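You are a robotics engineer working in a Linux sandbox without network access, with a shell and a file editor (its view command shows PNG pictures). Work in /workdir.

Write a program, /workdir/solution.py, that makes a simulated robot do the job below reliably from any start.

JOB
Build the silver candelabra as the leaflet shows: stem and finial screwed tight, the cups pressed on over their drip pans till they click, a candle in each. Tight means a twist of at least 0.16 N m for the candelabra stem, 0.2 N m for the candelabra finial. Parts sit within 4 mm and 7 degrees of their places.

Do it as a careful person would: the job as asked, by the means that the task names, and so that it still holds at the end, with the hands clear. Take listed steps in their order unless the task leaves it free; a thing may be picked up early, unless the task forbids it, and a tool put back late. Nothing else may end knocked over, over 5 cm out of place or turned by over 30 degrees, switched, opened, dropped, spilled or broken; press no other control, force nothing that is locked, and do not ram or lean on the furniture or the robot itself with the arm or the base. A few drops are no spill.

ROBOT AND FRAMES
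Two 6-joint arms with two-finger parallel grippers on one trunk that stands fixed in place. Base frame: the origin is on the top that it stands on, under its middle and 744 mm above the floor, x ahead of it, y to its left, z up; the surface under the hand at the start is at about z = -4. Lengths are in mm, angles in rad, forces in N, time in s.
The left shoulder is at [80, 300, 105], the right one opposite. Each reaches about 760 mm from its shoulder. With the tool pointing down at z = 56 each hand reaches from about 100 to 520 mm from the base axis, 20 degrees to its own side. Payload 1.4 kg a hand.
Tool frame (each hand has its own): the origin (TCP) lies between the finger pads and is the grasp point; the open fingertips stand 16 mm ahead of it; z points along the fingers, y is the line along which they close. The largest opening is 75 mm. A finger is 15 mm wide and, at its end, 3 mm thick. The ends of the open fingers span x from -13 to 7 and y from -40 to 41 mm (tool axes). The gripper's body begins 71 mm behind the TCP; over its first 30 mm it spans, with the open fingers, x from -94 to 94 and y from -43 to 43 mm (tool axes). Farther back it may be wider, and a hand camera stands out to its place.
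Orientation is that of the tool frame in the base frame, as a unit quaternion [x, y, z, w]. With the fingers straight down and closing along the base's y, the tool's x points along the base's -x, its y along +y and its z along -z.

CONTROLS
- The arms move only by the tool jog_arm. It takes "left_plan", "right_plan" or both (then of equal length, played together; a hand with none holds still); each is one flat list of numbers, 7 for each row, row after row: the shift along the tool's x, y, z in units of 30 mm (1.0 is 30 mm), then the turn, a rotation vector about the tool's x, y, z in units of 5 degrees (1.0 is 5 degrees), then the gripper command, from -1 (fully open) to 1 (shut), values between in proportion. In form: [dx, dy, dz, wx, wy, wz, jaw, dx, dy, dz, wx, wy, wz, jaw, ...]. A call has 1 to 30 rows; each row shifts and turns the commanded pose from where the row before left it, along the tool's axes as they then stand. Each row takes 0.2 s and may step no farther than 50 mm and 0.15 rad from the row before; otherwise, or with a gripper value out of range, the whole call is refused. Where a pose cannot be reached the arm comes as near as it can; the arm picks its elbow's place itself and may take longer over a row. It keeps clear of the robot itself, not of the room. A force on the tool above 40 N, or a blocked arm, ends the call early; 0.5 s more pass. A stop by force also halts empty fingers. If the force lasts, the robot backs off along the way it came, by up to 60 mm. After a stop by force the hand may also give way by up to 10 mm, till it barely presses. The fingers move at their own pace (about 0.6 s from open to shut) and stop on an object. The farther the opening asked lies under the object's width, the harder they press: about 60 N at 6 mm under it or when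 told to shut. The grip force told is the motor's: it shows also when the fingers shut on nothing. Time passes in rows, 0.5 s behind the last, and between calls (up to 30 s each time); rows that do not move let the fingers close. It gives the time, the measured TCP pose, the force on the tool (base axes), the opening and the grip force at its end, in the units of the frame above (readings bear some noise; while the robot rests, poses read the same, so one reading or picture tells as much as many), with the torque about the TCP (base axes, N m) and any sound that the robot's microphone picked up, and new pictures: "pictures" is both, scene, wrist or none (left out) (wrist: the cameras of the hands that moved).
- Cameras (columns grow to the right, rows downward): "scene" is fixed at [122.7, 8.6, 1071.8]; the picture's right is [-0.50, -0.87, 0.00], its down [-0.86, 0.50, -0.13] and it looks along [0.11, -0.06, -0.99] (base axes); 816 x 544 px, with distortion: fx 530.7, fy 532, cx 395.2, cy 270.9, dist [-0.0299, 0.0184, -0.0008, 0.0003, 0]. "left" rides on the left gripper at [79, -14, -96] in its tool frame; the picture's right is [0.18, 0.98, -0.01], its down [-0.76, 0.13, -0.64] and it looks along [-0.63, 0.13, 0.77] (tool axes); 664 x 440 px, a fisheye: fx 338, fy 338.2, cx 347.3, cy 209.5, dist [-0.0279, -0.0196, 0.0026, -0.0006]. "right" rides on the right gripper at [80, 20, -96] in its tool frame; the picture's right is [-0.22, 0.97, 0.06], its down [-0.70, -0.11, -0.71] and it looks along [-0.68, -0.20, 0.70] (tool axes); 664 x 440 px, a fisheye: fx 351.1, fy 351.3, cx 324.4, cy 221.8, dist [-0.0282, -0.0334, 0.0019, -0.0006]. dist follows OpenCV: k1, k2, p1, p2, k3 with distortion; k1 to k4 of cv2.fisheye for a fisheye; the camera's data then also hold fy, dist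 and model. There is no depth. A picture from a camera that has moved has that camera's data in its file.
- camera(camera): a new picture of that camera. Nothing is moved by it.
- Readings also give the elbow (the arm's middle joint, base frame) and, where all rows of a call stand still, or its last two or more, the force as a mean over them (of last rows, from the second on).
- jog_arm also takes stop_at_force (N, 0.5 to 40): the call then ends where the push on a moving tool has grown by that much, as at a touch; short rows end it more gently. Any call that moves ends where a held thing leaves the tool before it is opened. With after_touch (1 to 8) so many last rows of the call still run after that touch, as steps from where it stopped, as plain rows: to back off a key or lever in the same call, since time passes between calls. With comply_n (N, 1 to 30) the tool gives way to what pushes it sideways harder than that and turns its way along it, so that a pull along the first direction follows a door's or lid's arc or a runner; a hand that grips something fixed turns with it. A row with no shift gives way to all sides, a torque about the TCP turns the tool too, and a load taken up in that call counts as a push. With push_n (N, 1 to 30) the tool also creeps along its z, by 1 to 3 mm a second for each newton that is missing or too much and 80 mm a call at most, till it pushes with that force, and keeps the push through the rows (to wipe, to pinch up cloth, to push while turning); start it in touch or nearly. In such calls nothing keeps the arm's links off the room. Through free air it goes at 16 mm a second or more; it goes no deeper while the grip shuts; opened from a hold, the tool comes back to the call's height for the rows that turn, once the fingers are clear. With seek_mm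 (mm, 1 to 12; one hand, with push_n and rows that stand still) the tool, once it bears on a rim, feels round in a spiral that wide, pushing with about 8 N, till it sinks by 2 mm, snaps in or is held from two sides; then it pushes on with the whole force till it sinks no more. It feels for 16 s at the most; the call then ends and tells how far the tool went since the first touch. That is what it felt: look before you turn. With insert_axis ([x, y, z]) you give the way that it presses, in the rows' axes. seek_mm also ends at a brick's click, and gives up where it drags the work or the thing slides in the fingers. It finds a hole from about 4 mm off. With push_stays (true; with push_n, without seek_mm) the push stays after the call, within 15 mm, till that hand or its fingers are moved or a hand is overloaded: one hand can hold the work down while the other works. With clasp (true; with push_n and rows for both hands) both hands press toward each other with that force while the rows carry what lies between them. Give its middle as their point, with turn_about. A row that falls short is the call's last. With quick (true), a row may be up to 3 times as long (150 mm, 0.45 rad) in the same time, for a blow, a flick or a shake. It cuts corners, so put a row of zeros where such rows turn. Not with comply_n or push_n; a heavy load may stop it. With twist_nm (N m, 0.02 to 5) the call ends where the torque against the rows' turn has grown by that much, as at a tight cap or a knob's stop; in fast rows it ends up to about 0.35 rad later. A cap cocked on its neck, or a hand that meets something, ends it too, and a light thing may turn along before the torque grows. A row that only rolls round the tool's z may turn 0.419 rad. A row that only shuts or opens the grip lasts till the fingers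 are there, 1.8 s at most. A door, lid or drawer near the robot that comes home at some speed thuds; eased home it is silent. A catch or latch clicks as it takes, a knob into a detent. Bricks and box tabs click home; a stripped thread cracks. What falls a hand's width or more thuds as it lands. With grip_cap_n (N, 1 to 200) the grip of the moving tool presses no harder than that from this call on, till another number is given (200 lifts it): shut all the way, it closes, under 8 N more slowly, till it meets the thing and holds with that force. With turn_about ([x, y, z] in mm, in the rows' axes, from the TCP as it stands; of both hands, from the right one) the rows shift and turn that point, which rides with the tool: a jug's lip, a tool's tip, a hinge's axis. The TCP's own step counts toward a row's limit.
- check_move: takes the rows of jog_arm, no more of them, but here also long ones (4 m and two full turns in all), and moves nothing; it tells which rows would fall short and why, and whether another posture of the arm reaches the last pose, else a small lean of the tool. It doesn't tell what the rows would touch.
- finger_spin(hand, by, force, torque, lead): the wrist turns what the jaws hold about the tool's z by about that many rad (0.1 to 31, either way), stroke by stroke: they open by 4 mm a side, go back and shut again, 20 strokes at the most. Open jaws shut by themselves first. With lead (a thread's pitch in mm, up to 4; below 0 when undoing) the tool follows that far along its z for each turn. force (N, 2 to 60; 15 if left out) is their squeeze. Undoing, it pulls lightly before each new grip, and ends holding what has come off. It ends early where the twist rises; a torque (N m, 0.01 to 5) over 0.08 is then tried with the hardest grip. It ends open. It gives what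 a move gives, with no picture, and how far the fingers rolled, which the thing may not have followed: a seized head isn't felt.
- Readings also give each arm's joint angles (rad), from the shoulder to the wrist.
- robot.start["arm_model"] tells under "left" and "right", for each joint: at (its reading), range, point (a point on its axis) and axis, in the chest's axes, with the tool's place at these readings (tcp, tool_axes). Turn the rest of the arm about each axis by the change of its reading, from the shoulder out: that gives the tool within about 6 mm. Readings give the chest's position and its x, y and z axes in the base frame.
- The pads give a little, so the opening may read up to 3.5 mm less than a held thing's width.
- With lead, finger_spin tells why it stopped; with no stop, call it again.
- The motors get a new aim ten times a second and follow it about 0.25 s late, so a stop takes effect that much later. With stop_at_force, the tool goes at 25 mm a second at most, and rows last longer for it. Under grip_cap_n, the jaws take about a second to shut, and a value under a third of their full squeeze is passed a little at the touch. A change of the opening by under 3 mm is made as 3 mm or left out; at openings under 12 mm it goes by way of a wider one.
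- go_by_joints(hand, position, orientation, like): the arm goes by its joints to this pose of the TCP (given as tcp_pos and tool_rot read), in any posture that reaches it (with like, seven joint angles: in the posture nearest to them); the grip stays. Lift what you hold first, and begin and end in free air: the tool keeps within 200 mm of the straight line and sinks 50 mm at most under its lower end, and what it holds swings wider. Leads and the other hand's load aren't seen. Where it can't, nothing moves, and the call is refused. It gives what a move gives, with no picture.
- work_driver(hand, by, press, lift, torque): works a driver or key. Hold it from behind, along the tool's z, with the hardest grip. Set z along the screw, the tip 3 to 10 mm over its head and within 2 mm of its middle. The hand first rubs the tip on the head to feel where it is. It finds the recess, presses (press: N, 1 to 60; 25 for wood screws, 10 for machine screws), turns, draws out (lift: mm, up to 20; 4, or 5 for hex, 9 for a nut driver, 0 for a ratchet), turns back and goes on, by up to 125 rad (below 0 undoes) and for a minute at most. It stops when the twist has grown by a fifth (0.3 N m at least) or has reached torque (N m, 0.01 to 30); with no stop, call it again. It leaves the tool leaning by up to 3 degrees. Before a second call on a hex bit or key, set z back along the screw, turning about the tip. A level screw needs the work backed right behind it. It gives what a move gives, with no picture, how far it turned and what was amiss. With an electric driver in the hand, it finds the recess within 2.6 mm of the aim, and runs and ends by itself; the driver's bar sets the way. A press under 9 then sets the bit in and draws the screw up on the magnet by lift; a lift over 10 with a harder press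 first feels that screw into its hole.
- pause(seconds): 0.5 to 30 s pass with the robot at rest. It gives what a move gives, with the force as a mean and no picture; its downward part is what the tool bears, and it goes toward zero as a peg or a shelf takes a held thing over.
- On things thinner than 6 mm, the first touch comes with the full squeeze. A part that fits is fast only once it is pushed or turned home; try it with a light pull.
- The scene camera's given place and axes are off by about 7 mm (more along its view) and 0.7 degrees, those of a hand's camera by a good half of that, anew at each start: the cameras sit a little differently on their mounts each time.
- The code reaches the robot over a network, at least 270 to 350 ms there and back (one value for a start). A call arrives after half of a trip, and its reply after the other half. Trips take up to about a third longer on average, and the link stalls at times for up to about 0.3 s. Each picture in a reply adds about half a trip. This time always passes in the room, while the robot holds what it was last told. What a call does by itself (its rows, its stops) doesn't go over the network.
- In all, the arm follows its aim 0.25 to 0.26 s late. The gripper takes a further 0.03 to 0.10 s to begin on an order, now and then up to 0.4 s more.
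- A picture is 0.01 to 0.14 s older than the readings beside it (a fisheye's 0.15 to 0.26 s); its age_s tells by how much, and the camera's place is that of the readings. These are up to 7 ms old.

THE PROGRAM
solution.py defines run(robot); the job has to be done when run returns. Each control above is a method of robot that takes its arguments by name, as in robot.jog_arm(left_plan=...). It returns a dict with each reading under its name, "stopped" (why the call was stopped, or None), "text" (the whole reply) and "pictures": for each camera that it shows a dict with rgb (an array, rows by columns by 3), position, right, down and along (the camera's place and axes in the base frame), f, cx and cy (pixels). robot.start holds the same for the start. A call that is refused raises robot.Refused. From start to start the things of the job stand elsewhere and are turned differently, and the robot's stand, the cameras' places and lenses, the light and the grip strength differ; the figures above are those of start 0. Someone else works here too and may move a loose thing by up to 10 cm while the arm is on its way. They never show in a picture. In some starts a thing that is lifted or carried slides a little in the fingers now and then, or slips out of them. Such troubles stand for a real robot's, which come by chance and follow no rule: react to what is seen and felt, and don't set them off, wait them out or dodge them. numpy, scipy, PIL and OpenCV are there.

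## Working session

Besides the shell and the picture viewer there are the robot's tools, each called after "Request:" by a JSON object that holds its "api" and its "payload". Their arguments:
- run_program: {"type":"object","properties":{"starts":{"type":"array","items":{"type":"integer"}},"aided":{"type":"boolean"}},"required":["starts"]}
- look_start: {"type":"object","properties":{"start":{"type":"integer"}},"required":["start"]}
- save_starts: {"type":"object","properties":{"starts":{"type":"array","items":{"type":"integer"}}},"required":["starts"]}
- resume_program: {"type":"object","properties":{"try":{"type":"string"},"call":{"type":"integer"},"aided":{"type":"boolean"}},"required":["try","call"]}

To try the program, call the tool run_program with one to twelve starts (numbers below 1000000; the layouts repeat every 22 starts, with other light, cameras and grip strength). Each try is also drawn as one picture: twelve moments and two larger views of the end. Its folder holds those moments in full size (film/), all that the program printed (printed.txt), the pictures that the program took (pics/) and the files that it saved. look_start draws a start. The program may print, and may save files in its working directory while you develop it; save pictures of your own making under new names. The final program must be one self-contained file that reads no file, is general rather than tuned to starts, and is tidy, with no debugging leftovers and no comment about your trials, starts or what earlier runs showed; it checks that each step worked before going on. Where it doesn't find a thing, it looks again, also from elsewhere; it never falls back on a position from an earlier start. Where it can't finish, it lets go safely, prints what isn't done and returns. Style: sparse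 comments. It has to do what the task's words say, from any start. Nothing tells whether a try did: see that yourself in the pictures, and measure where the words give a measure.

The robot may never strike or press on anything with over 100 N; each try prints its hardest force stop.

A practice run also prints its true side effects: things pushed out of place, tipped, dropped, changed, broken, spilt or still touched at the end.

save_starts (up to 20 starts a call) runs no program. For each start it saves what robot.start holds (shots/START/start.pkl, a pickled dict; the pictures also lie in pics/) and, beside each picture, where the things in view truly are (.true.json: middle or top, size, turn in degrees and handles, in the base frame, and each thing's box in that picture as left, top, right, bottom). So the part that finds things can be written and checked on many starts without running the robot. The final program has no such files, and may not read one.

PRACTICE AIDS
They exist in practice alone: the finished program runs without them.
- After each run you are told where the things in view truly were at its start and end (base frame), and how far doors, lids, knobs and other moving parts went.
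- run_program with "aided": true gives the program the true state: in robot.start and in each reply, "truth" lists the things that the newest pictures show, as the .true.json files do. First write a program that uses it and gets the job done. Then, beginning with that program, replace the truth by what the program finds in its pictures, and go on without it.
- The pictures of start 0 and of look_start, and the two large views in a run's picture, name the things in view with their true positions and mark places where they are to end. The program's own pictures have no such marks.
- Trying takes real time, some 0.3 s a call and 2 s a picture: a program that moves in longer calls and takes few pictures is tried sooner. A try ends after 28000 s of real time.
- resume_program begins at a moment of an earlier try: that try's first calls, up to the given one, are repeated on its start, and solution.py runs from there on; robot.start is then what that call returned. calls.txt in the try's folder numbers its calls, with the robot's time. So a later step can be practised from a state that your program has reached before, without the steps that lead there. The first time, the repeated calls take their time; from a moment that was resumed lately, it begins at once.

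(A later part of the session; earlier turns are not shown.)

```bash
cd /workdir; cat src/70_hands.py
```

```text
# ---------------------------------------------------------------- looking round

LOOKOUTS = ((-0.1, 1.75, 1.44, 2.1, -1.88), (0.12, 1.27, 1.35, 1.05, 1.95),
            (-0.3, 1.66, 1.43, 1.44, 0.15), (0.1, 1.35, 1.43, 1.25, -0.7))
SWEEP = {"left": np.linspace(1.2, -0.8, 12), "right": np.linspace(1.2, -1.5, 16)}


class Eyes:
    def __init__(self, robot):
        self.arms = [Arm(name, robot) for name in SIDE]
        self.arms[0].other, self.arms[1].other = self.arms[::-1]
        self.room, self.ground, self.doubt, self.hints = Room(self.arms), None, None, []

    def look(self, arm):
        arm.send([], 1, pictures="wrist")
        view = View(arm.reply["pictures"][arm.name])
        view.arm, view.pose = arm, arm.pose() @ arm.mount
        view.joints, view.openings = [arm.joints(), arm.other.joints()], [arm.opening, arm.other.opening]
        view.clutter = robot_in(view)
        return view

    def move(self, arm, q):
        arm.correct(-arm.correction)
        for tried in range(3):
            if not arm.aim_known:
                arm.settle()
            path = []
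            try:
                path = arm.rows_through(self.room.route(arm, q, tried))
                arm.bias *= np.exp(-2 * norm(q - arm.joints()))
                arm.follow(path, rest=0)
                arm.settle()
                return arm.learn(q)
            except Blocked:
                if path:
                    arm.back_out(path)
                if tried == 2:
                    raise

    def reach(self, arm, tool):
        arm.correct(-arm.correction)
        self.move(arm, arm.inverse(tool))

    def park(self, arm):
        arm.next_postures = arm.other.next_postures = []
        if np.abs(arm.joints() - PARKED).max() > 0.1:
            self.move(arm, PARKED)
        if arm.part is None and arm.jaw != 14:
            arm.grip(14, 200)

    def sweep(self):
        views = []
        for arm in self.arms:
            self.park(arm)
        for arm in self.arms:
            for k, turn in enumerate(SWEEP[arm.name]):
                q = np.r_[turn, LOOKOUTS[k % 4]]
                if self.room.clearance(arm, q[None], arm.opening, now=True)[0] > 1.5:
                    with contextlib.suppress(Blocked):
                        self.move(arm, q)
                        views.append(self.look(arm))
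            self.park(arm)
        return views

    def peek(self, point, count=2, near=200, steep=0.9):
        """Views of a point from near by, from above and from different sides."""
        views = []

        def rate(eyes):
            way = unit(eyes - point)
            alike = sum(np.maximum(0.6 - norm(way - unit(v.eye - point)), 0) for v in views)
            blocked = self.room.sight(point, eyes, self.room.parts + self.room.fixtures) < 8
            return norm(eyes - point) / 150 + 4 * np.maximum(np.abs(steep - way[:, 2]) - 0.1, 0) + 4 * alike + 2 * blocked

        for _ in range(count):
            options = []
            for arm in self.arms:
                if norm(point - arm.base) < 950:
                    Q, _, cost = self.room.viewpoints(arm, point, rate, near, near + 260, now=False)
                    options += [(c, arm, q) for c, q in zip(cost[:1], Q)]
            if options:
                _, arm, q = min(options, key=first)
                with contextlib.suppress(Blocked):
                    self.park(arm.other)
                    self.move(arm, q)
                    views.append(self.ground.register(self.look(arm)))
        return views

    def built(self):
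        return [p for p in self.room.parts if p.placed]

    def resting_on(self, host):
        direct = [p for p in self.built() if p.seat and p.seat.host is host]
        return direct + [p for part in direct for p in self.resting_on(part)]

    def missing(self):
        return {kind: count - sum(p.kind == kind for p in self.room.parts) for kind, count in NEEDED.items()}

    def explore(self):
        room, views = self.room, self.sweep()
        self.ground = ground = Ground(self.arms, views, calibrate(self.arms, views))
        spots = table_grid(STEP, 0)[..., :2]
        from_arms, from_trays = (np.min([norm(spots - p[:2]) for p in points], 0) for points in (
            [a.base for a in self.arms], [np.array([300, -150]), *(p.centre for p in ground.trays)]))
        self.doubt = np.float32(0.4 * grown(ground.covered([], 190), -10) + 0.3 * footprint(ground.mats, -20) + ~grown(ground.top, 20)
                                + np.maximum(from_arms - 620, 0) / 600 + np.maximum(from_trays - 380, 0) / 400)
        room.fixtures, chart = ground.fixtures, Chart(ground, views)
        room.parts, unsure = chart.search(NEEDED, room.fixtures, self.doubt)
        room.set_map(ground.table, ground.heights(room.parts + unsure))
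        self.seek(chart, [p.centre for p in unsure if self.missing()[p.kind]], self.doubt, 14)
        room.set_map(ground.table, ground.heights(room.parts))

    def seek(self, chart, hints, doubt, patience):
        """Has a closer look at the likeliest spots till nothing is missing."""
        room, spots = self.room, table_grid(STEP, 0)[..., :2]
        seen, chart.bodies = np.zeros(doubt.shape, bool), [p.body for p in room.parts if p.top > room.table + 60]
        for _ in range(patience):
            if not any(self.missing().values()):
                break
            hints = [h for h in hints if not seen[map_cell(h)] and all(norm(h - p.centre) > 20 for p in room.parts)]
            promise = chart.glints(room.parts + room.fixtures, doubt) + 0.35 * np.exp(-blur(chart.sums[1, ..., 3], 8) / 0.3)
            spot = hints.pop(0)[:2] if hints else spots.reshape(-1, 2)[np.argmax(promise - 2 * seen - (spots[..., 0] < -30))]
            for view in self.peek(np.r_[spot, room.table + 15]):
                chart.add(view)
            away = norm(spots - spot)
            seen |= away < 60
            room.parts += chart.search(self.missing(), room.parts + room.fixtures, np.minimum(doubt, 0.1) + (away > 130), 14)[0]

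    def examine(self, part):
        """Has a closer look at a loose part."""
        chart, part.examined = Chart(self.ground, []), True
        chart.views = self.peek(part.centre, 3)
        if chart.views and chart.merit(part, [p for p in self.room.parts + self.room.fixtures if p is not part]) < 0.95:
            raise Lost(part, part.centre)

    def find_again(self, where):
        """Looks for what is missing: round that point, then all over the table."""
        room, chart = self.room, Chart(self.ground, [], [p.body for p in self.room.parts if p.placed])
        for view in self.peek(np.r_[where[:2], room.table + 15], 3, 270):
            chart.add(view)
        doubt = self.doubt + np.maximum(norm(table_grid(STEP, 0)[..., :2] - where[:2]) - 130, 0) / 500
        for patience in (2, 12):
            found, unsure = chart.search(self.missing(), room.parts + room.fixtures, doubt, 40)
            room.parts += found
            hints, self.hints = self.hints + unsure, [p for p in unsure if p.merit > 1.1]
            self.seek(chart, [p.centre for p in hints if self.missing()[p.kind]], doubt, patience)
            if patience == 12 or not any(self.missing().values()):
                return
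            doubt = self.doubt
            for view in self.sweep():
                chart.add(self.ground.register(view))


# ---------------------------------------------------------------- handling parts

SLIPS = np.array([(0, 15, 0), (0, 32, 0), (0, 52, 0), (18, 0, 0), (0, 0, 18), (13, 0, 13), (13, 0, -13)])


class Hands(Eyes):
    def neighbours(self, *parts):
        return [p.body for p in self.room.parts + self.room.fixtures if p not in parts and gaps(parts[0], p).min() < 120]

    def finger_room(self, tools, opening):
        finger = FINGER_POINTS + [0, opening / 2, 0]
        points = apply(tools, np.vstack([finger, finger * [1, -1, 1]]))
        return self.room.distance(points, 10, self.room.parts + self.room.fixtures).min(-1)

    def close_in(self, arm, tool, wedging, thin):
        """Puts the open fingers round the part.

        A thin part is safe in them only if they go on till they touch what it lies on.
        When wedging, the lower finger is pressed on the table and the other does the closing."""
        slide, goal = 1.2 * wedge(tool) * wedging, shifted(tool, wedge(tool) * wedging)
        if thin:
            deeper = self.finger_room(goal @ frame(p=np.arange(0, 4, 0.5)[:, None] * UP), arm.jaw) > 0.2
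            goal = goal @ frame(p=(1.5 + 0.5 * np.cumprod(deeper).sum()) * UP)
        start = shifted(goal, 0.4 * norm(slide) * UP - slide)
        near = start @ frame(p=-22 * UP)
        arm.follow(arm.line(near, 8) + arm.line(start, 6, near), rest=1)
        arm.trim(start, 10 * UP, (2, 2, 1.5, 3, 3, 3), 2)
        if norm(slide) > 1:
            touches = self.finger_room(shifted(goal, -3 * UP)[None], arm.jaw)[0] < 0
            arm.follow(arm.towards(straight(start, goal, 4)), np.arange(1, 5) * touches, 16 * UP)

    def take_hold(self, arm, part, grasp):
        grasps, free = GRASPS[part.kind], freedom(3, 2.5)
        if arm.other.part is not part:
            free = freedom([3.5, 3.5, 1.2], [1.5, 1.5, 4])
            self.park(arm.other)
        arm.jaw = opening = min(grasps.opening[grasp[0]] + 8 * (arm.other.part is part), 75)
        self.reach(arm, part.pose @ grasps.poses[grasp] @ BACK)
        view = self.look(arm)
        pose, score = fit([view], *part.body, free, self.neighbours(part))
        if score < 0.8 * PLAIN[part.kind]:
            raise Lost(part, part.centre)
        arm.correct(part.centre - apply(pose, part.shape.centre))
        part.pose = shifted(pose, arm.correction)
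        self.close_in(arm, part.pose @ grasps.poses[grasp], lies(part.pose) and not grasps.proper[grasp[0]], part.kind == "arm")
        arm.grip(0, grasps.force, rest=3)
        if not 0.85 * grasps.width[grasp[0]] - 2 < arm.opening < grasps.width[grasp[0]] + 5:
            self.let_go(arm, opening)
            raise Lost(part, part.centre)
        arm.part, arm.hold, arm.width = part, inv(arm.pose()) @ part.pose, arm.opening
        arm.hold[1, 3] -= apply(arm.hold, grasps.poses[grasp][:3, 3])[1]

    def pick(self, arm, part, grasp):
        self.take_hold(arm, part, grasp)
        tool, lift = arm.pose(), lift_for(part)
        lifted = shifted(tool, lift * UP)
        arm.follow(arm.line(lifted, 7) + (arm.line(tool @ BACK, 12, lifted) if lift < 20 else []))
        if arm.pose()[2, 3] < lifted[2, 3] - 22 and not self.work_loose(arm):
            self.let_go(arm)
            raise Failed(f"the {part.kind} sticks")
        self.find_hold(arm, [self.look(arm)], 2)

    def meeting(self, arm, goal):
        """The best way to pass the held part to the other hand: its cost, this arm's posture and the other's grasp."""
        room, taker, grasps, count = self.room, arm.other, GRASPS[arm.part.kind], 4000
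        holds = arm.hold @ grasps.poses[grasps.proper]
        cost = goal[grasps.proper, None] + passing_cost(arm, np.eye(4), holds, arm.opening)
        choices = np.unravel_index(np.argsort(cost, None)[:40], cost.shape)
        Q = room.rng.uniform([0.2, 0, 1.9, -0.5, 0.7, -1.85], [1.4, 0, 1.9, 1.2, 2.45, 1.85], (count, 6))
        given = frame(arm.forward(Q)[:, :3, :3], room.rng.uniform([130, -400, 70], [500, 400, 330], (count, 3)))
        given = given[strain(arm.inverse(given @ BACK)) < 2, None]
        taken = given @ holds[choices]
        postures = [np.broadcast_to(a.inverse(tool @ back), (len(given), 40, 6))
                    for back in (np.eye(4), BACK) for a, tool in ((arm, given), (taker, taken))]
        others = [p for p in room.parts if p is not arm.part]
        cost = cost[choices] + sum(map(strain, postures)) + given[..., 2, 3] / 150 + 8 * self.doubt[map_cell(given[:, 0, :3, 3])][:, None]
        cost += crowding(room.distance(given[..., :3, 3], 100, others) / 40) + crowding((lowest(taken, 20) - room.table) / 15)
        best = np.unravel_index(np.argsort(cost, None)[:min(200, (cost < np.inf).sum())], cost.shape)
        if not len(best[0]):
            return np.inf, None, None
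        cost = cost[best] + sum(crowding(room.clearance(a, q[best], arm.opening + 12, others) - 1) for a, q in zip([arm, taker] * 2, postures))
        (mine, radii), (theirs, _) = arm_balls(arm, postures[0][best]), arm_balls(taker, postures[1][best])
        apart = norm(mine[:, :, None] - theirs[:, None]) - radii[:, None] - radii
        cost += crowding(np.minimum(apart, apart.swapaxes(1, 2))[:, :25].min((1, 2)) / 8 - 3)
        k = cost.argmin()
        return cost[k], postures[0][best][k], tuple(c[best[1][k]] for c in choices)

    def hand_over(self, arm, posture, grasp):
        part, taker = arm.part, arm.other
        part.moves += 1
        self.move(arm, posture)
        self.find_hold(arm, [self.look(arm)])
        self.reach(taker, part.pose @ GRASPS[part.kind].poses[grasp] @ BACK)
        self.find_hold(arm, [self.look(taker)], 2.5)
        if passing_cost(arm, np.eye(4), arm.hold @ GRASPS[part.kind].poses[grasp], arm.opening) > 16:
            raise Failed(f"the {part.kind} has slid in the fingers")
        try:
            self.take_hold(taker, part, grasp)
        except Lost:
            raise Failed(f"the other hand misses the {part.kind}") from None
        self.let_go(arm)
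        self.park(arm)
        self.find_hold(taker, [self.look(taker)], 2)

    def rock(self, arm, pose, tip, step, angle, push):
        """Pushes the held part down from that pose by a step, while it circles about its tip."""
        t, point = np.linspace(0, 1, 13 if angle else 5)[1:, None], apply(arm.hold, tip)
        circle = np.c_[np.cos(3 * np.pi * t), np.sin(3 * np.pi * t), 0 * t] * np.minimum(1, 7.5 * t * (1 - t))
        poses = pose @ frame(rotation(circle * angle * DEG), tip - step * t * UP) @ frame(p=-tip)
        arm.follow(arm.towards(poses @ inv(arm.hold), point), np.interp(t[:, 0], [0, 0.5], np.resize(push, 2)), point, 1)

    def hold_down(self, arm, tray, near):
        """Presses the fingertips on the tray close to that point."""
        room, count, tip = self.room, 1500, 16 * UP
        spots = apply(tray.pose, room.rng.uniform([-145, -100, 8], [145, 100, 8], (count, 3)))
        Q = room.rng.uniform([0, 0.2, 1.5, 0.9, 1.1, -1.8], [0, 0.2, 1.5, 2, 2.05, 1.8], (count, 6))
        Q[:, 0] = arm.side * heading(near - arm.base)
        tools = frame(arm.forward(Q)[:, :3, :3], spots + 20 * UP) @ frame(p=-tip)
        Q = arm.inverse(tools)
        cost = norm(spots - near) / 60 + strain(Q) + 8 * (1 + tools[:, 2, 2])
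        best = [k for k in np.argsort(cost)[:400] if cost[k] < 99 and room.clearance(arm, Q[k, None], arm.opening, now=True)[0] > 3]
        if not best:
            raise Blocked("no hand can hold the tray")
        self.move(arm, Q[best[0]])
        path = arm.line(shifted(tools[best[0]], -24 * UP), 4)
        arm.follow(path + path[-1:] * 8, np.r_[np.zeros(len(path)), np.linspace(3, 26, 8)], tip)

    def work_loose(self, arm):
        """Rocks and pulls a part that sticks, while the other hand holds its tray down. Tells if it came."""
        part, helper, free = arm.part, arm.other, False
        with contextlib.suppress(Blocked):
            self.rock(arm, part.pose, 0 * UP, 0, 0, 0)
            for tray in [t for t in self.ground.trays if gaps(part, t).min() < 5]:
                self.hold_down(helper, tray, part.centre)
            for pull in range(3, 28, 3):
                if not free:
                    self.rock(arm, part.pose, 0 * UP, -1, 4, (3 - pull, -pull))
                    free = (arm.pose() @ arm.hold - part.pose)[2, 3] > 15 + pull / 2
                    self.report(arm, None, f"pull {pull}")
        arm.settle()
        arm.follow(arm.line(shifted(arm.pose(), 15 * free * UP), 5))
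        helper.settle()
        helper.follow(helper.line(shifted(helper.pose(), 30 * UP), 6))
        self.park(helper)
        return free

    def find_hold(self, arm, views, doubt=1.0):
        """Sees how the part sits between the fingers; if it may have slid, tries more widely."""
        part, tool = arm.part, arm.pose()

        def attempt(hold, doubt, handicap):
            free = doubt * freedom([1.2, 0.6, 1.2], np.array([1.2, 2, 1.2]), tool[:3, :3])
            if len(views) > 1:
                free = np.c_[free, np.r_[2.5 * unit(tool[:3, 3] - views[0].eye), 0, 0, 0]]
            pose, score = fit(views, part.shape, tool @ hold, free, [p.body for p in self.built()], apply(inv(hold), 8 * UP))
            return score / (handicap + (norm(difference(tool @ arm.hold, pose)[3:]) / 1.3) ** 2), inv(tool) @ pose

        score, hold = attempt(arm.hold, min(doubt, 0.7) if part.kind == "pan" else doubt, 1)
        turns = SLIPS if part.kind == "arm" else SLIPS[:3]
        for size in (DEG, DEG / 2) if score < 0.32 else ():
            score, hold = max((score, hold), *(attempt(turned(hold, rotation(size * turn), 8 * UP), 3, 1.1)
                                               for turn in [0 * UP, *turns, *-turns]), key=first)
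        if score > 0.6 * PLAIN[part.kind]:
            arm.hold = hold
        part.pose = tool @ arm.hold

    def let_go(self, arm, opening=None):
        opening = opening or arm.opening + (10 if arm.opening < 12 else 16)
        arm.part = None
        arm.relax()
        arm.grip(opening)
        arm.follow(arm.line(arm.pose() @ BACK, 9))

    def turn_for(self, arm, pose, lift=30 * UP, extra=lambda tools: 0, roughly=False):
        """Picks, of the part's equal turns, the one in which the arm best brings it to that pose."""
        count = GRASPS[arm.part.kind].poses.shape[1]
        holds = frame(about(2, np.arange(count) * 2 * np.pi / count)) @ inv(arm.hold)
        cost = hold_costs(self.room, arm, arm.part, pose, lift, holds=holds[None], roughly=roughly)[0] + extra(pose @ holds)
        arm.hold = inv(holds[cost.argmin()])
        return cost.min()

    def put_down(self, arm, pose):
        part, rests = arm.part, resting(arm.part.kind)[0][:, 2, :3]
        topples = (norm(rests - pose[2, :3]) if part.kind == "arm" else abs(np.arccos(rests[:, 2]) - tilt(pose))).min() > 0.4
        part.moves += 1
        self.reach(arm, shifted(pose, 30 * UP) @ inv(arm.hold))
        self.find_hold(arm, [self.look(arm)])
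        tool = pose @ inv(arm.hold)
        arm.follow(arm.line(shifted(tool, 7 * UP), 6))
        arm.trim(shifted(tool, 7 * UP), tolerance=(6, 6, 3, 2, 2, 2), tries=2)
        path = arm.line(shifted(arm.pose(), (tool[2, 3] - 2 - arm.pose()[2, 3]) * UP), 2.5)
        arm.follow(path, np.linspace(0, 1 + part.weight, len(path)))
        part.pose = shifted(pose, (arm.pose() - tool)[:3, 3] * [1, 1, 0])
        self.let_go(arm)
        if topples:
            with contextlib.suppress(Blocked):
                arm.follow(arm.line(arm.pose() @ BACK, 9))
        else:
            pose, score = fit([self.look(arm)], *part.body, freedom([5, 5, 1], [2, 2, 8]), self.neighbours(part))
            part.pose = shifted(pose, (self.room.table - apply(pose, part.shape.sparse)[:, 2].min()) * UP)
        if topples or score < PLAIN[part.kind]:
            self.room.parts.remove(part)
            known = len(self.room.parts)
            self.find_again(part.centre)
            for found in self.room.parts[known:]:
                found.moves = part.moves
```

```bash
cd /workdir; cat src/90_planning.py
```

```text
# ---------------------------------------------------------------- planning

HOSTS = {"stem": "foot", "hub": "stem", "finial": "hub", "arm": "hub", "pan": "arm", "cup": "arm", "candle": "cup"}
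STAGE = {kind: k for k, kind in enumerate(["foot", *HOSTS])}
STEADY = {"arm": [80, -80], "cup": [0, 77], "pan": [0], "candle": [0]}


def seats_for(kind, parts, hub_turn=0.0):
    """The seats for that kind, each with the part that sits in it."""
    turns = np.arange(4) * np.pi / 2 if kind == "arm" else [hub_turn * (kind == "hub")]
    seats = [Seat(kind, host, turn) for host in parts if host.placed and host.kind == HOSTS[kind] for turn in turns]
    return [(seat, next((p for p in parts if p.kind == kind and norm(seat.miss(p.pose) * [1, 1, 0.4]) < 14), None)) for seat in seats]


def steady(kind):
    """Some of the poses in which a part can be left lying or standing."""
    poses = resting(kind)[0]
    angles = np.round(np.arctan2(poses[:, 2, 1], poses[:, 2, 2]) / DEG)
    return np.vstack([poses[angles == a][::max(1, (angles == a).sum() // 12)] for a in STEADY.get(kind, RESTS[kind])])


def effort(costs):
    """Awkward holds count more than in proportion."""
    return costs + 2 * np.maximum(costs - 4, 0)


@functools.cache
def passing(giver, kind, hold):
    """For each hold of the giving hand, the cost of passing the part to that hold of the other."""
    grasps = GRASPS[kind]
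    return np.float32(passing_cost(giver, grasps.poses, grasps.poses[hold, 0], grasps.width[hold]).min(1))


class Stops:
    """Poses to set a part down in on its way. Their costs are rough till they come into question."""

    def __init__(self, room, part, poses, fees, wanted):
        self.room, self.part, self.poses, self.fees, self.wanted = room, part, poses, fees, wanted
        self.costs, self.exact = None, np.zeros(len(poses), bool)

    def cost(self, pose, roughly):
        return np.float32([hold_costs(self.room, arm, self.part, pose, 30 * UP, self.wanted, roughly=roughly).min(-1) for arm in self.room.arms])

    def best(self, source, goal):
        """The cost by way of the best stop, its pose, and the cost of each hold there."""
        if self.costs is None:
            self.costs = np.array([self.cost(pose, True) for pose in self.poses])
        while True:
            there, onward = ((effort(self.costs) + end[:, self.wanted]).min((1, 2)) for end in (source, goal))
            total = there + np.minimum(onward, HOPELESS) + self.fees
            k = total.argmin()
            if self.exact[k]:
                costs = np.full(source.shape, np.inf)
                costs[:, self.wanted] = self.costs[k]
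                return total[k], self.poses[k], costs
            self.costs[k], self.exact[k] = self.cost(self.poses[k], False), True


class Builder(Fitter):
    def __init__(self, robot):
        super().__init__(robot)
        self.grudges = {kind: np.zeros((2, len(g.cost))) for kind, g in GRASPS.items()}
        self.hub_turn, self.lane, self.sites = 0.0, [], []

    def looking_ahead(self, kind):
        """The room as it will be once all parts of that kind are on."""
        parts = self.built()
        for stage in list(HOSTS)[:STAGE[kind]]:
            parts += [seat.ghost() for seat, sitter in seats_for(stage, parts, self.hub_turn) if sitter is None]
        return self.room.imagining(parts + [p for p in self.room.parts if STAGE[p.kind] > STAGE[kind] and not p.placed])

    def pick_costs(self, part):
        grasps, racked = GRASPS[part.kind], part.kind == "arm" and tilt(part.pose) < 0.3 and part.centre[2] < 70
        lift = (130 if racked else lift_for(part)) * UP
        costs = np.array([hold_costs(self.room, arm, part, part.pose, lift) for arm in self.arms])
        others = [p for p in self.room.parts if p is not part]
        for arm, cost in zip(self.arms, costs):
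            eyes = apply(part.pose @ grasps.poses[cost < np.inf] @ BACK, arm.mount[:3, 3])
            hidden = np.clip((6 - self.room.sight(part.centre + 6 * UP, eyes, others)) / 4, 0, 3)
            cost[cost < np.inf] += hidden + 5 * np.maximum(0.45 - unit(eyes - part.centre)[:, 2], 0) * lies(part.pose)
        costs[np.argmax([norm(part.centre - arm.base) for arm in self.arms])] += 20 * racked
        return costs + (np.where(grasps.proper, 0.3, 1 + 3 * racked) * grasps.cost + self.grudges[part.kind])[..., None]

    def seat_costs(self, seat, part, wanted=True):
        grasps = GRASPS[seat.kind]
        costs, wanted = np.full((2, len(grasps.cost)), np.inf), grasps.proper & wanted
        for arm, row in zip(self.arms, costs):
            cost = hold_costs(self.room, arm, part, seat.pose, seat.lift, wanted, margin=0.09)
            cost[cost < np.inf] += self.awkwardness(arm, seat, seat.pose @ grasps.poses[wanted][cost < np.inf])
            row[wanted] = (cost + cost ** 2 / 4).min(-1)
        return costs + 0.7 * grasps.cost

    def outlook(self, hub_turn):
        """How hard the seats will be to reach with the hub turned like that."""
        @functools.cache
        def arm_cost(k, *beside):
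            with self.room.imagining([p for p in self.room.parts if p not in arms] + [arms[j] for j in beside]):
                return min(self.seat_costs(arms[k].seat, arms[k], abs(GRASPS["arm"].poses[:, 0, 1, 1]) < 0.1).min(), HOPELESS)

        self.hub_turn = hub_turn
        with self.looking_ahead("arm"):
            arms = [p for p in self.built() if p.kind == "arm"]
            total = min(sum(arm_cost(k, *sorted(j for j in order[:n] if (j - k) % 2)) for n, k in enumerate(order))
                        for order in itertools.permutations(range(4)))
        for kind in ("hub", "pan", "cup", "candle"):
            with self.looking_ahead(kind):
                total += sum(min(self.seat_costs(p.seat, p).min(), HOPELESS) for p in self.built() if p.kind == kind)
        return total

    def space(self, parts):
        """For each map cell, how far it is to the table's rim, a fixed thing or one of those parts."""
        taken = footprint(parts + self.room.fixtures, 2) | ~grown(self.ground.top, -50)
        return ndimage.distance_transform_edt(~(taken | np.kron(self.room.heights > 0, np.ones((4, 4), bool)))) * STEP

    def free_spots(self, part):
        """Spots of the table that have room for the part, each with a fee."""
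        cells, space = table_grid(STEP, self.room.table), self.space([p for p in self.room.parts if p is not part])
        away = np.min([norm((cells - point)[..., :2]) for point in [self.built()[0].centre, *self.lane]], 0)
        reaches = [norm((cells - arm.base)[..., :2]) for arm in self.arms]
        fee = (np.maximum(part.shape.radius + 45 - np.minimum(space, away - 95), 0) / 25) ** 2 + (away / 450) ** 2
        fee += np.maximum(100 - cells[..., 0], 0) / 40 + np.maximum(170 - norm(cells), 0) / 25
        spots = []
        for reach in reaches * 3 + [np.maximum(*reaches)] * 3:
            cell = np.unravel_index(np.argmin(fee + ((reach - 340) / 130) ** 2), fee.shape)
            spots.append((DETOUR + fee[cell], cells[cell]))
            fee[norm(cells - cells[cell]) < 70] += 20
        return spots

    def stops(self, part, ends):
        poses, fees = zip(*[(shifted(rest, spot), fee) for fee, spot in self.free_spots(part) for rest in steady(part.kind)])
        return Stops(self.room, part, poses, np.array(fees), np.unique([np.argsort(end, axis=1)[:, :40] for end in ends]))

    def in_lane(self, lane):
        return [p for p in self.room.parts if not p.placed and norm((apply(p.pose, p.shape.sparse) - lane[:, None])[..., :2]).min() < 76]

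    def find_lane(self, worth):
        """A straight way over the table to where the seats cost less than that to reach."""
        home, space, options = self.built()[0].centre, self.space([]), [(worth, [])]
        for length, turn in itertools.product((70, 120, 180), range(-90, 91, 15)):
            shift = length * about(2, turn * DEG)[0]
            lane = np.linspace(home, home + shift, 9)[1:]
            if space[map_cell(lane)].min() > min(space[map_cell(home)], 78):
                self.shift_all(frame(p=shift))
                cost = min(map(self.outlook, np.arange(3) * np.pi / 6)) + 200 / (space[map_cell(lane[-1])] - 50)
                self.shift_all(frame(p=-shift))
                options.append((cost + DETOUR * len(self.in_lane(lane)) + self.room.rng.random(), lane))
        return min(options, key=first)[1]

    def weigh_site(self):
        """Chooses the hub's turn for where the foot stands, and a lane to move it along if that is a bad spot."""
        home, turns = self.built()[0].centre, np.arange(9) * np.pi / 18
        if not self.sites or norm(home - self.sites[-1]) > 20:
            costs = np.array([self.outlook(turn) for turn in turns])
            self.lane = self.find_lane(costs.min() + 10) if costs.min() > 15 + 8 * len(self.sites) else []
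            self.hub_turn = turns[np.argmin(8 * np.log(costs) + np.log(np.roll(costs, 1) * np.roll(costs, -1)))]
            self.sites.append(home)

    def shift_foot(self):
        """Clears the lane, or moves the foot along it."""
        for part in self.in_lane(self.lane):
            if part.moves < 3 and (picks := self.pick_costs(part)).min() < 12:
                return self.set_aside(part, picks)
        self.drag(self.lane[-1])
        self.inspect()

    def carry(self, part, picks, place, costs):
        """Takes the part to a seat or to a pose on the table."""
        grasps = GRASPS[part.kind]
        total = effort(picks) + np.minimum(costs, HOPELESS)[..., None]
        if total.min() == np.inf:
            raise Stuck(f"no hand can move the {part.kind}")
        side, *grasp = np.unravel_index(total.argmin(), total.shape)
        alike = np.exp(-4 * ((grasps.poses[:, 0] - grasps.poses[grasp[0], 0])[:, :3, :3] ** 2).sum((1, 2)))
        self.grudges[part.kind][side] += 0.3 + alike
        arm, expected = self.arms[side], costs[side, grasp[0]]
        self.pick(arm, part, tuple(grasp))
        if isinstance(place, Seat):
            self.insert(self.better_hand(arm, place), place, expected)
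        else:
            self.set_down(arm, place)
        self.grudges[part.kind][:] = 0

    def better_hand(self, arm, seat):
        """Passes the held part to the other hand if that makes it easier to seat. Returns the hand that has it."""
        cost = self.turn_for(arm, seat.pose, seat.lift, functools.partial(self.awkwardness, arm, seat))
        if cost > DETOUR:
            other, *meeting = self.meeting(arm, self.seat_costs(seat, arm.part)[self.arms.index(arm.other)])
            if other < min(cost + cost ** 2 / 4, 15 + 3 * arm.part.moves):
                self.hand_over(arm, *meeting)
                return arm.other
        return arm

    def or_passed(self, kind, goal):
        """The cost of each hold, if the part may also be passed to the other hand."""
        return np.minimum(goal, [np.min([passing(arm, kind, k) + costs[k] + 1.5 for k in np.argsort(costs)[:16]], 0)
                                 for arm, costs in zip(self.arms, goal[::-1])])

    def set_down(self, arm, *poses):
        """Puts the held part down in that pose, or else as best it can."""
        def best(options):
            return min([(fee + drop / 3 + self.turn_for(arm, shifted(pose, drop * UP)), shifted(pose, drop * UP))
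                        for fee, pose in options for drop in (0, 6, 14)], key=first, default=(np.inf, None))

        arm.correct(-arm.correction)
        part, (cost, pose) = arm.part, best([(0, pose) for pose in poses])
        if cost > 14:
            spots = [(fee + 2 * self.room.rng.random(), spot) for fee, spot in self.free_spots(part)]
            rests = [(fee, shifted(rest, spot)) for fee, spot in spots for rest in steady(part.kind)]
            rests.sort(key=lambda rest: rest[0] + self.turn_for(arm, shifted(rest[1], 6 * UP), roughly=True))
            hanging = [(fee + 8, shifted(lying(part.shape, about(2, heading(spot - arm.base)) @ FLIP @ arm.hold[:3, :3]), spot))
                       for fee, spot in spots]
            pose = best(rests[:15] + hanging)[1]
        self.turn_for(arm, pose)
        self.put_down(arm, pose)

    def set_aside(self, part, picks):
        """Takes the part to a free spot where it is easy to get at."""
        ends = [effort(picks).min(-1), np.where([GRASPS[part.kind].proper] * 2, GRASPS[part.kind].cost, np.inf)]
        self.carry(part, picks, *self.stops(part, ends).best(*ends)[1:])

    def make_room(self, kind):
        """Moves a part away that would be hard to get at under the growing candelabra. Tells if it did."""
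        for part in self.room.parts:
            if not part.placed and STAGE[part.kind] >= STAGE[kind] + (NEEDED[kind] == 1) and norm(part.centre - self.built()[0].centre) < 260:
                with self.looking_ahead(part.kind):
                    later = self.pick_costs(part).min()
                if later > 4 + 4 * part.moves ** 2 and (picks := self.pick_costs(part)).min() < min(later - 3, 8):
                    self.set_aside(part, picks)
                    return True
        return False

    def unblock(self, part, cost):
        """Moves a neighbour away that keeps the hand from the part. Tells if it did."""
        near = [p for p in self.room.parts if p is not part and not p.placed and norm(p.centre - part.centre) < 220]
        near, options = sorted(near, key=lambda p: norm(p.centre - part.centre) - p.top)[:5], []
        for group in [*itertools.combinations(near, 1), *itertools.combinations(near, 2)]:
            with self.room.imagining([p for p in self.room.parts if p not in group]):
                options.append((self.pick_costs(part).min() + DETOUR * len(group), group))
        for total, group in sorted(options, key=first)[:4]:
            picks, other = min(((self.pick_costs(p), p) for p in group), key=lambda o: o[0].min())
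            if total + picks.min() < min(cost, 60) - 4 * other.moves ** 2:
                self.set_aside(other, picks)
                return True
        return False

    def next_move(self, kind):
        """The first step of the easiest way to seat all parts of that kind: a part, its next place, the costs there."""
        seats, sitters = zip(*seats_for(kind, self.room.parts, self.hub_turn))
        sources = {p: effort(self.pick_costs(p)).min(-1) for p in self.room.parts if p.kind == kind and not p.placed}
        every, others = frozenset(range(len(seats))), [p for p in self.room.parts if p.kind != kind]

        @functools.cache
        def goal(k, filled):
            with self.room.imagining(others + [seats[j].ghost() for j in filled]):
                return self.or_passed(kind, self.seat_costs(seats[k], seats[k].ghost()))

        @functools.cache
        def way(part, k, filled):
            source, end = sources[part], goal(k, filled)
            direct = ((source + end).min(), seats[k], end)
            if direct[0] <= DETOUR + source.min() + end.min():
                return direct
            cost, *stop = stops.best(source, end)
            return min(direct, (cost + 2 * part.moves ** 2, *stop), key=first)

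        @functools.cache
        def plan(loose, filled):
            options = []
            for k in every - filled if loose else ():
                for part in {sitters[k]} & loose or loose:
                    cost, *place = way(part, k, filled)
                    rest = plan(loose - {part}, filled | {k})[0]
                    hard = np.clip(sources[part].min() - 3, 0, 99)
                    options.append((min(cost, 999) * (1 + len(loose) / 50) + hard * len(loose) + rest, part, *place))
            return min(options, key=first, default=(0,))

        taken = frozenset(k for k in every if sitters[k] and sitters[k].placed)
        ends = [*sources.values(), *(goal(k, filled - {k}) for k in every for filled in (taken, every))]
        stops = self.stops(next(iter(sources)), ends)
        return plan(frozenset(sources), taken)[1:]

    def install(self, kind):
        part, place, costs = self.next_move(kind)
        picks = self.pick_costs(part)
        if not part.examined and (picks.min() > 2 or part.merit < 1.15):
            self.examine(part)
        elif picks.min() < 4 or not self.unblock(part, picks.min()):
            self.carry(part, picks, place, costs)

    def inspect(self):
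        """Finds the candelabra again, and gives up the parts that are no longer on it."""
        built = self.built()
        views = self.peek(np.mean([p.centre for p in built], 0), 3, 260, 0.6)
        if self.refit(views, freedom([4, 4, 0.5], [0, 0, 6 * (len(built) > 2)])) < 0.15:
            foot, away = built[0], norm(table_grid(STEP, 0)[..., :2] - built[0].centre[:2])
            views += self.peek(foot.centre, 3, 300)
            for found in sum(Chart(self.ground, views).search({"foot": 1}, self.room.fixtures, np.float32(away > 190)), [])[:1]:
                self.shift_all(frame(p=(found.centre - foot.centre) * [1, 1, 0]))
            self.refit(views, freedom([2, 2, 0.5], [0, 0, 20 * (len(built) > 2)]))
        for part in built[1:]:
            if part in self.room.parts and not (self.shows(views, part) or self.shows(self.close_ups(part.seat), part)):
                self.room.parts = [p for p in self.room.parts if p not in [part, *self.resting_on(part)]]
        for kind in HOSTS:
            for seat, sitter in seats_for(kind, self.room.parts, self.hub_turn):
                if sitter is None and self.missing()[kind] and self.look_into(seat, views).merit > 0.85:
                    part = self.look_into(seat, self.close_ups(seat))
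                    self.room.parts += [part] * int(part.merit > 1.1)
                    if part.merit > 1.1 and seat.holds(part.pose):
                        seat.take(part)

    def shows(self, views, part):
        return fit(views, *part.body, freedom(1.5, 1.5), self.neighbours(part))[1] > 0.6 * PLAIN[part.kind]

    def close_ups(self, seat):
        views = self.peek(seat.mouth, 3, 180, 0.6)
        return self.anchor(views, seat) or views

    def look_into(self, seat, views):
        """The likeliest way for a lost part to have stayed in or on its seat."""
        chart, rng, options = Chart(self.ground, []), self.room.rng, []
        chart.views = views
        for spread in np.linspace(0, 1, 18):
            turn = rotation(spread * rng.normal(0, [0.25, 0.25, 0.4]))
            shift = spread * np.r_[rng.normal(0, 9, 2) * (seat.kind == "cup"), rng.uniform(0, seat.depth)]
            options.append(Part(seat.kind, seat.pose @ shifted(turned(np.eye(4), turn, seat.tip), shift)))
            options[-1].merit = chart.merit(options[-1], self.built()) - spread / 10
        return max(options, key=lambda part: part.merit)

    def next_kind(self):
        return next((kind for kind in HOSTS if sum(p.kind == kind for p in self.built()) < NEEDED[kind]), None)

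    def slack(self, next_kind):
        """A part that sits but is not fast. If the top has turned back, the finial tightens both threads again."""
        for part in self.built():
            if part.kind in ("stem", "finial", "cup") and not part.fast and part.presses < 4:
                return part
            if part.kind == "finial" and next_kind in ("arm", "pan") and self.turned_back > 12 * DEG:
                return part

    def recover(self, trouble):
        if isinstance(trouble, Lost) and not trouble.part.placed and trouble.part in self.room.parts:
            self.room.parts.remove(trouble.part)
            self.doubt += 0.12 * (norm(table_grid(STEP, self.room.table + 15) - trouble.where) < 30)
        for arm in self.arms:
            if not arm.aim_known:
                arm.settle()
            if arm.part is None and self.room.clearance(arm, arm.joints()[None], arm.opening)[0] < 2:
                with contextlib.suppress(Blocked):
                    self.let_go(arm)
        for arm in self.arms:
            if arm.part is not None:
                self.park(arm.other)
                with contextlib.suppress(Blocked):
                    arm.follow(arm.line(shifted(arm.pose(), 25 * UP), 6))
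                self.set_down(arm)
        if not isinstance(trouble, Lost) or trouble.part.placed or trouble.where[2] > self.room.table + 70:
            self.inspect()
        if any(self.missing().values()):
            self.find_again(trouble.where if isinstance(trouble, Lost) else self.built()[0].centre)

    def build(self):
        self.explore()
        if self.missing()["foot"]:
            raise Stuck("the foot is not to be found")
        trouble, failures = None, 0
        for _ in range(150):
            try:
                if trouble:
                    self.recover(trouble)
                trouble, kind = None, self.next_kind()
                slack = self.slack(kind)
                if kind in ("stem", "hub"):
                    self.weigh_site()
                if slack:
                    (self.press_again if slack.kind == "cup" else self.screw)(slack)
                elif kind == "hub" and len(self.lane):
                    self.shift_foot()
                elif kind is None:
                    self.inspect()
                    if self.next_kind() is None:
                        return
                elif all(p.placed for p in self.room.parts if p.kind == kind):
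                    failures += 8
                    raise Failed(f"a {kind} is not to be found")
                elif not self.make_room(kind):
                    self.install(kind)
            except (Failed, ValueError, self.arms[0].robot.Refused) as error:
                print(error)
                trouble, failures = error, failures + 1
            if failures > 30:
                break
        raise Stuck("too much has gone wrong")

    def withdraw(self):
        for arm in self.arms:
                if arm.part is not None:
                    self.set_down(arm)
        for arm in self.arms * 2:
                self.park(arm)


def run(robot):
    builder = Builder(robot)
    try:
        builder.build()
        print("The candelabra is built.")
    except Exception as error:
        done = [p.kind for p in builder.built() if p.fast or p.kind not in ("stem", "finial", "cup")]
        left = [f"{count - done.count(kind)} {kind}" for kind, count in NEEDED.items() if done.count(kind) < count]
        print(f"Stopped, as {error}. Not done: {', '.join(left)}.")
    builder.withdraw()
```

```bash
cd /workdir; cat src/40_robot.py; cat src/10_arm.py | sed -n 1,71p
```

```text
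# ---------------------------------------------------------------- moving a soft arm

STIFFNESS = np.array([80, 80, 80, 10, 10, 10]) * 1000.0
FRICTION = np.array([0.33, 1.0, 0.9, 0.75, 0.7, 0.55]) * DEG
SLACK = np.array([0.16, 0.05, 0.05, 0.09, 0.15, 0.23]) * DEG
FLEX = np.array([0, 0.06, 0, 0.5, 0.3, 0]) * DEG / 1000
SCATTER = np.array([0.08, 0.25, 0.25, 0.2, 0.2, 0.15]) * DEG
SUBSETS = np.array(list(itertools.product((0, 1), repeat=6)))
HAND_WEIGHT, HAND_CENTRE = 10.8, (-31, 0, -112)


class Arm(Chain):
    """Paths are given in true joint angles; the aim is set ahead of them by friction and load."""

    def __init__(self, name, robot):
        super().__init__(name)
        self.robot, self.other, self.cast = robot, None, np.zeros(3, np.float32)
        self.part, self.hold, self.width, self.next_postures, self.sounds = None, None, 0.0, [], ""
        self.read(robot.start)
        self.aim, self.drive, self.bias, self.aim_known = self.reading.copy(), np.zeros(6), np.zeros((2, 6)), True
        self.offset, self.flex, self.jaw, self.grip_cap = np.zeros(6), FLEX, 75.0, 200
        self.correction = np.zeros(3)
        self.mount = inv(self.forward(self.reading)) @ View(robot.start["pictures"][name]).pose

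    def read(self, reply):
        self.reply = reply
        self.reading = np.delete(reply[self.name + "_joint angles"], 2)
        self.opening = reply[self.name + "_opening"]
        self.force = np.array(reply.get(self.name + "_mean force", reply[self.name + "_ft_force"]))
        self.torque = np.array(reply[self.name + "_ft_torque"])
        self.sounds += str(reply.get("heard") or "")

    def correct(self, error):
        """Takes the hand to be that much off where the joints put it, while it stays about here."""
        self.root, self.correction = shifted(self.root, error), self.correction + error

    def check_hold(self):
        if self.part is not None and self.opening < max(0.4 * self.width, self.width - 17):
            part, self.part = self.part, None
            raise Lost(part, self.pose()[:3, 3])

    def load(self, q):
        if self.part is None:
            return np.zeros(6)
        return -self.part.weight * self.jacobian(q, apply(self.hold, self.part.balance))[:, 2]

    def bend(self, q):
        return self.flex * (self.load(q) - HAND_WEIGHT * self.jacobian(q, HAND_CENTRE)[:, 2])

    def joints(self):
        wound = np.clip((self.aim - self.reading) / (0.5 * DEG), -1, 1)
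        return self.reading + self.offset + self.bend(self.reading) - SLACK * wound

    def pose(self):
        return self.forward(self.joints())

    def aim_for(self, q, drive, force=(0, 0, 0), point=(0, 0, 0)):
        lead = self.jacobian(q, point)[:, :3] @ force * (1 / STIFFNESS + FLEX) - self.load(q) / STIFFNESS
        lead += drive * FRICTION + ((1 - drive) * self.bias[0] + (1 + drive) * self.bias[1]) / 2
        return q - self.offset - self.bend(q) + lead + SLACK * np.clip(lead / (0.5 * DEG), -1, 1)

    def send(self, aims, rest=2, **options):
        """Plays the aims, one row each unless the step is too long for that."""
        path = [self.aim]
        for aim in np.clip(np.reshape(aims, (-1, 6)), LOW - 0.01, HIGH + 0.01):
            if not np.abs(self.inverse(self.forward(aim)) - aim).max() < 1e-3:
                raise Blocked("the pose is out of reach")
            step = inv(self.forward(path[-1])) @ self.forward(aim)
            count = int(max(norm(step[:3, 3]) / 46, norm(rotvec(step[:3, :3])) / 0.138)) + 1
            path += list(np.linspace(path[-1], aim, count + 1)[1:])
        path = np.array(path + path[-1:] * rest)
        T = self.forward(path)
        steps = inv(T[:-1]) @ T[1:]
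        rows = columns(steps[:, :3, 3] / 30, rotvec(steps[:, :3, :3]) / (5 * DEG), [1 - self.jaw / 37.5]).round(9)
        for start in range(0, len(rows), 30):
            last = min(start + 30, len(rows))
            plan = {self.name + "_plan": rows[start:last].ravel().tolist()}
            self.read(self.robot.jog_arm(**plan, **(options if last == len(rows) else {})))
            self.aim = path[last]
            trouble = self.reply["stopped"] or next((v for k, v in self.reply.items() if "out of reach" in k), None)
            if trouble:
                self.aim, self.drive, self.aim_known = self.reading.copy(), np.zeros(6), False
                if "held thing" in trouble:
                    self.read(self.robot.pause(seconds=1.5))
            self.check_hold()
            if trouble:
                raise Blocked(f"the {self.name} arm stopped: {trouble}")

    def follow(self, path, push=0.0, point=(0, 0, 0), rest=2, way=-UP, **options):
        if play(np.asarray(path) - self.offset).min() < -0.1:
            raise Blocked("the path is out of reach")
        aims = []
        for before, q, force in zip([self.joints(), *path], path, np.broadcast_to(push, len(path))):
            self.drive = np.clip(self.drive + (q - before) / (0.1 * DEG), -1, 1)
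            aims.append(self.aim_for(q, self.drive, force * way, point))
        self.send(aims, rest, **options)

    def towards(self, poses, point=(0, 0, 0)):
        """Joint path through the poses; where a joint is at its end, the tool leans about its point instead."""
        path, scale = [self.joints()], np.array([1, 1, 1, 25, 25, 25])
        low, high = np.maximum(LOW + self.offset + 0.02, [-9, -9, 0.3, -9, -9, -9]), HIGH + self.offset - 0.02
        for goal, q in zip(poses, self.inverse(np.array(poses))):
            if not np.all((low < q) & (q < high)):
                q = path[-1]
                for _ in range(4):
                    error = difference(self.forward(q), goal, point) * scale
                    rates = np.vstack([(self.jacobian(q, point) * scale).T, 5 * np.eye(6)])
                    q = q + lsq_linear(rates, np.r_[error, 0 * q], (low - q, high - q)).x
            path.append(q)
        return path[1:]

    def line(self, goal, pace=12.0, start=None, point=(0, 0, 0)):
        """Joint path along a straight line, in rows of about that many mm."""
        start = self.pose() if start is None else start
        shift, turn = norm(difference(start, goal).reshape(2, 3))
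        return self.towards(straight(start, goal, int(max(shift, 200 * turn) / pace) + 1), point)

    def rows_through(self, corners):
        """A joint path through the corners, cut into rows that slow down at both ends."""
        if not np.isfinite(corners).all():
            raise Blocked("the path is out of reach")
        Q = np.vstack([corners[:1]] + [np.linspace(a, b, 30)[1:] for a, b in zip(corners, corners[1:])])
        T = self.forward(Q)
        steps = inv(T[:-1]) @ T[1:]
        length = np.max([norm(steps[:, :3, 3]) / 40, norm(rotvec(steps[:, :3, :3])) / 0.125,
                         np.abs(np.diff(Q, axis=0)).max(1) / 0.16], axis=0)
        s = np.r_[0, np.cumsum(length + 1e-9)]
        pace = np.r_[0.5, np.ones(int(s[-1])), 0.6, 0.25]
        at = np.cumsum(pace) / pace.sum() * s[-1]
        return list(np.stack([np.interp(at, s, q) for q in Q.T], 1))

    def learn(self, wanted, stuck=False):
        """After a move through free air, adapts the lead of each joint in the direction it went."""
        change = 0.6 * (wanted - self.joints()) + 0.3 * DEG * self.drive * stuck
        self.bias = np.clip(self.bias + change * [self.drive < -0.9, self.drive > 0.9], -1.5 * DEG, 1.5 * DEG)

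    def trim(self, goal, point=(0, 0, 0), tolerance=(1, 1, 2, 2, 2, 2.5), tries=5):
        """Brings a point of the tool within so many mm and degrees, moving as few joints as will do."""
        scale = np.array(tolerance) * [1, 1, 1, DEG, DEG, DEG]
        goal = self.forward(self.towards([goal], point)[0])
        for _ in range(tries):
            q, error = self.joints(), difference(self.pose(), goal, point) / scale
            parts = self.jacobian(q, point) / scale * SUBSETS[..., None]
            steps = np.linalg.solve(parts @ parts.swapaxes(1, 2) + 30 * np.eye(6), (parts @ error)[..., None])
            misses = norm((steps * parts).sum(1) - error) ** 2 + ((SCATTER[:, None] * parts) ** 2).sum((1, 2))
            step = steps[misses.argmin(), :, 0]
            if norm(error) < 1 or not step.any():
                return
            self.drive, before = np.where(step == 0, 0.4 * self.drive, np.sign(step)), self.reading
            self.send([self.aim_for(q + step, self.drive)], rest=2)
            self.learn(q + step, np.abs(self.reading - before) < 0.03 * DEG)

    def back_out(self, path):
        """Goes some rows back along a path on which it has been stopped."""
        gone = path[:norm(np.array(path) - self.joints()).argmin()]
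        self.settle()
        if gone:
            self.follow(gone[:-6:-1])

    def relax(self):
        self.drive = np.zeros(6)
        self.send([self.aim_for(self.joints(), self.drive)], 1)

    def grip(self, opening, force=None, rest=1):
        self.jaw = float(np.clip(opening, 0, 75))
        options = {} if force in (None, self.grip_cap) else {"grip_cap_n": force}
        self.grip_cap = force or self.grip_cap
        self.send([], rest, **options)

    def settle(self):
        """Rows are relative and their sum drifts; this tells the arm its aim outright."""
        T = inv(self.root) @ self.forward(self.aim)
        try:
            self.read(self.robot.go_by_joints(
                hand=self.name, position=T[:3, 3].tolist(), like=np.insert(self.aim, 2, 0).tolist(),
                orientation=Rotation.from_matrix(T[:3, :3]).as_quat().tolist()))
            self.aim_known = True
        except self.robot.Refused:
            self.send([], 2)


# ---------------------------------------------------------------- kinematics

LOW = np.array([-2.583, -1.536, 0.035, -1.536, 0.035, -2.059])
HIGH = np.array([3.019, 2.059, 3.054, 1.536, 3.107, 2.059])
FLIP = np.diag([-1.0, 1.0, -1.0])
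TCP = np.array([44.0, 0.0, 166.3])


class Chain:
    def __init__(self, name):
        self.name, self.side = name, SIDE[name]
        self.base, self.root = np.array([60, -300 * self.side, 105]), np.eye(4)

    def links(self, q):
        """Frames of the upper arm, forearm, wrist and tool."""
        q, s, quarter = np.moveaxis(q, -1, 0), self.side, np.pi / 2
        upper = self.root @ frame(about(2, s * q[0]), self.base) @ frame(about(1, q[1]), (20, 0, 0))
        fore = upper @ frame(about(1, q[2] - quarter), (0, 0, 264))
        wrist = fore @ frame(about(1, q[3] - quarter), (245, 0, 60))
        R = about(0, s * (quarter - q[4])) @ about(2, -s * q[5]) @ FLIP
        return upper, fore, wrist, wrist @ frame(R, R @ TCP - 74 * UP)

    def forward(self, q):
        return self.links(q)[-1]

    def inverse(self, T):
        """Joint angles for tool poses, NaN where they are too far away."""
        T = inv(self.root) @ T
        R = T[..., :3, :3]
        wrist = T[..., :3, 3] - R @ TCP - self.base
        turn = heading(wrist)
        M = about(2, -turn) @ R @ FLIP
        pitch = np.arctan2(M[..., 0, 2], M[..., 2, 2])
        r, z = norm(wrist[..., :2]) - 20 + 74 * np.sin(pitch), wrist[..., 2] + 74 * np.cos(pitch)
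        a, b = 264, np.hypot(245, 60)
        cos = (r * r + z * z - a * a - b * b) / (2 * a * b)
        bend = np.arccos(np.where(np.abs(cos) <= 1, cos, np.nan))
        shoulder = np.arctan2(r, z) - np.arctan2(b * np.sin(bend), a + b * cos)
        elbow = bend - np.arctan2(245, 60)
        return np.stack([self.side * turn, shoulder, elbow + np.pi / 2, pitch - shoulder - elbow + np.pi / 2,
                         np.pi / 2 + self.side * np.arcsin(np.clip(M[..., 1, 2], -1, 1)),
                         -self.side * np.arctan2(M[..., 1, 0], M[..., 1, 1])], -1)

    def jacobian(self, q, point=(0, 0, 0)):
        """Shift of a point of the tool, and the tool's turn, for each joint."""
        T, moved = self.forward(q), self.forward(q + 1e-5 * np.eye(6))
        return np.c_[apply(moved, point) - apply(T, point), rotvec(moved[:, :3, :3] @ T[:3, :3].T)] / 1e-5


def play(q):
    """How far the joints are from their limits."""
    return np.nan_to_num(np.minimum(q - LOW, HIGH - q).min(-1), nan=-1)


def outreach(q):
    """How far the wrist is ahead of the first joint's axis."""
    fore = q[..., 1] + q[..., 2]
    return 20 + 264 * np.sin(q[..., 1]) + 245 * np.sin(fore) - 60 * np.cos(fore) + 74 * np.sin(fore + q[..., 3])


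def difference(a, b, point=(0, 0, 0)):
    """The shift of a point and the turn that lead from pose a to pose b."""
    return np.r_[apply(b, point) - apply(a, point), rotvec(b[:3, :3] @ a[:3, :3].T)]


def straight(a, b, steps):
    """Poses from a to b, without a."""
    t = np.linspace(0, 1, steps + 1)[1:, None]
    return frame(rotation(t * rotvec(b[:3, :3] @ a[:3, :3].T)) @ a[:3, :3], a[:3, 3] + t * (b - a)[:3, 3])
```

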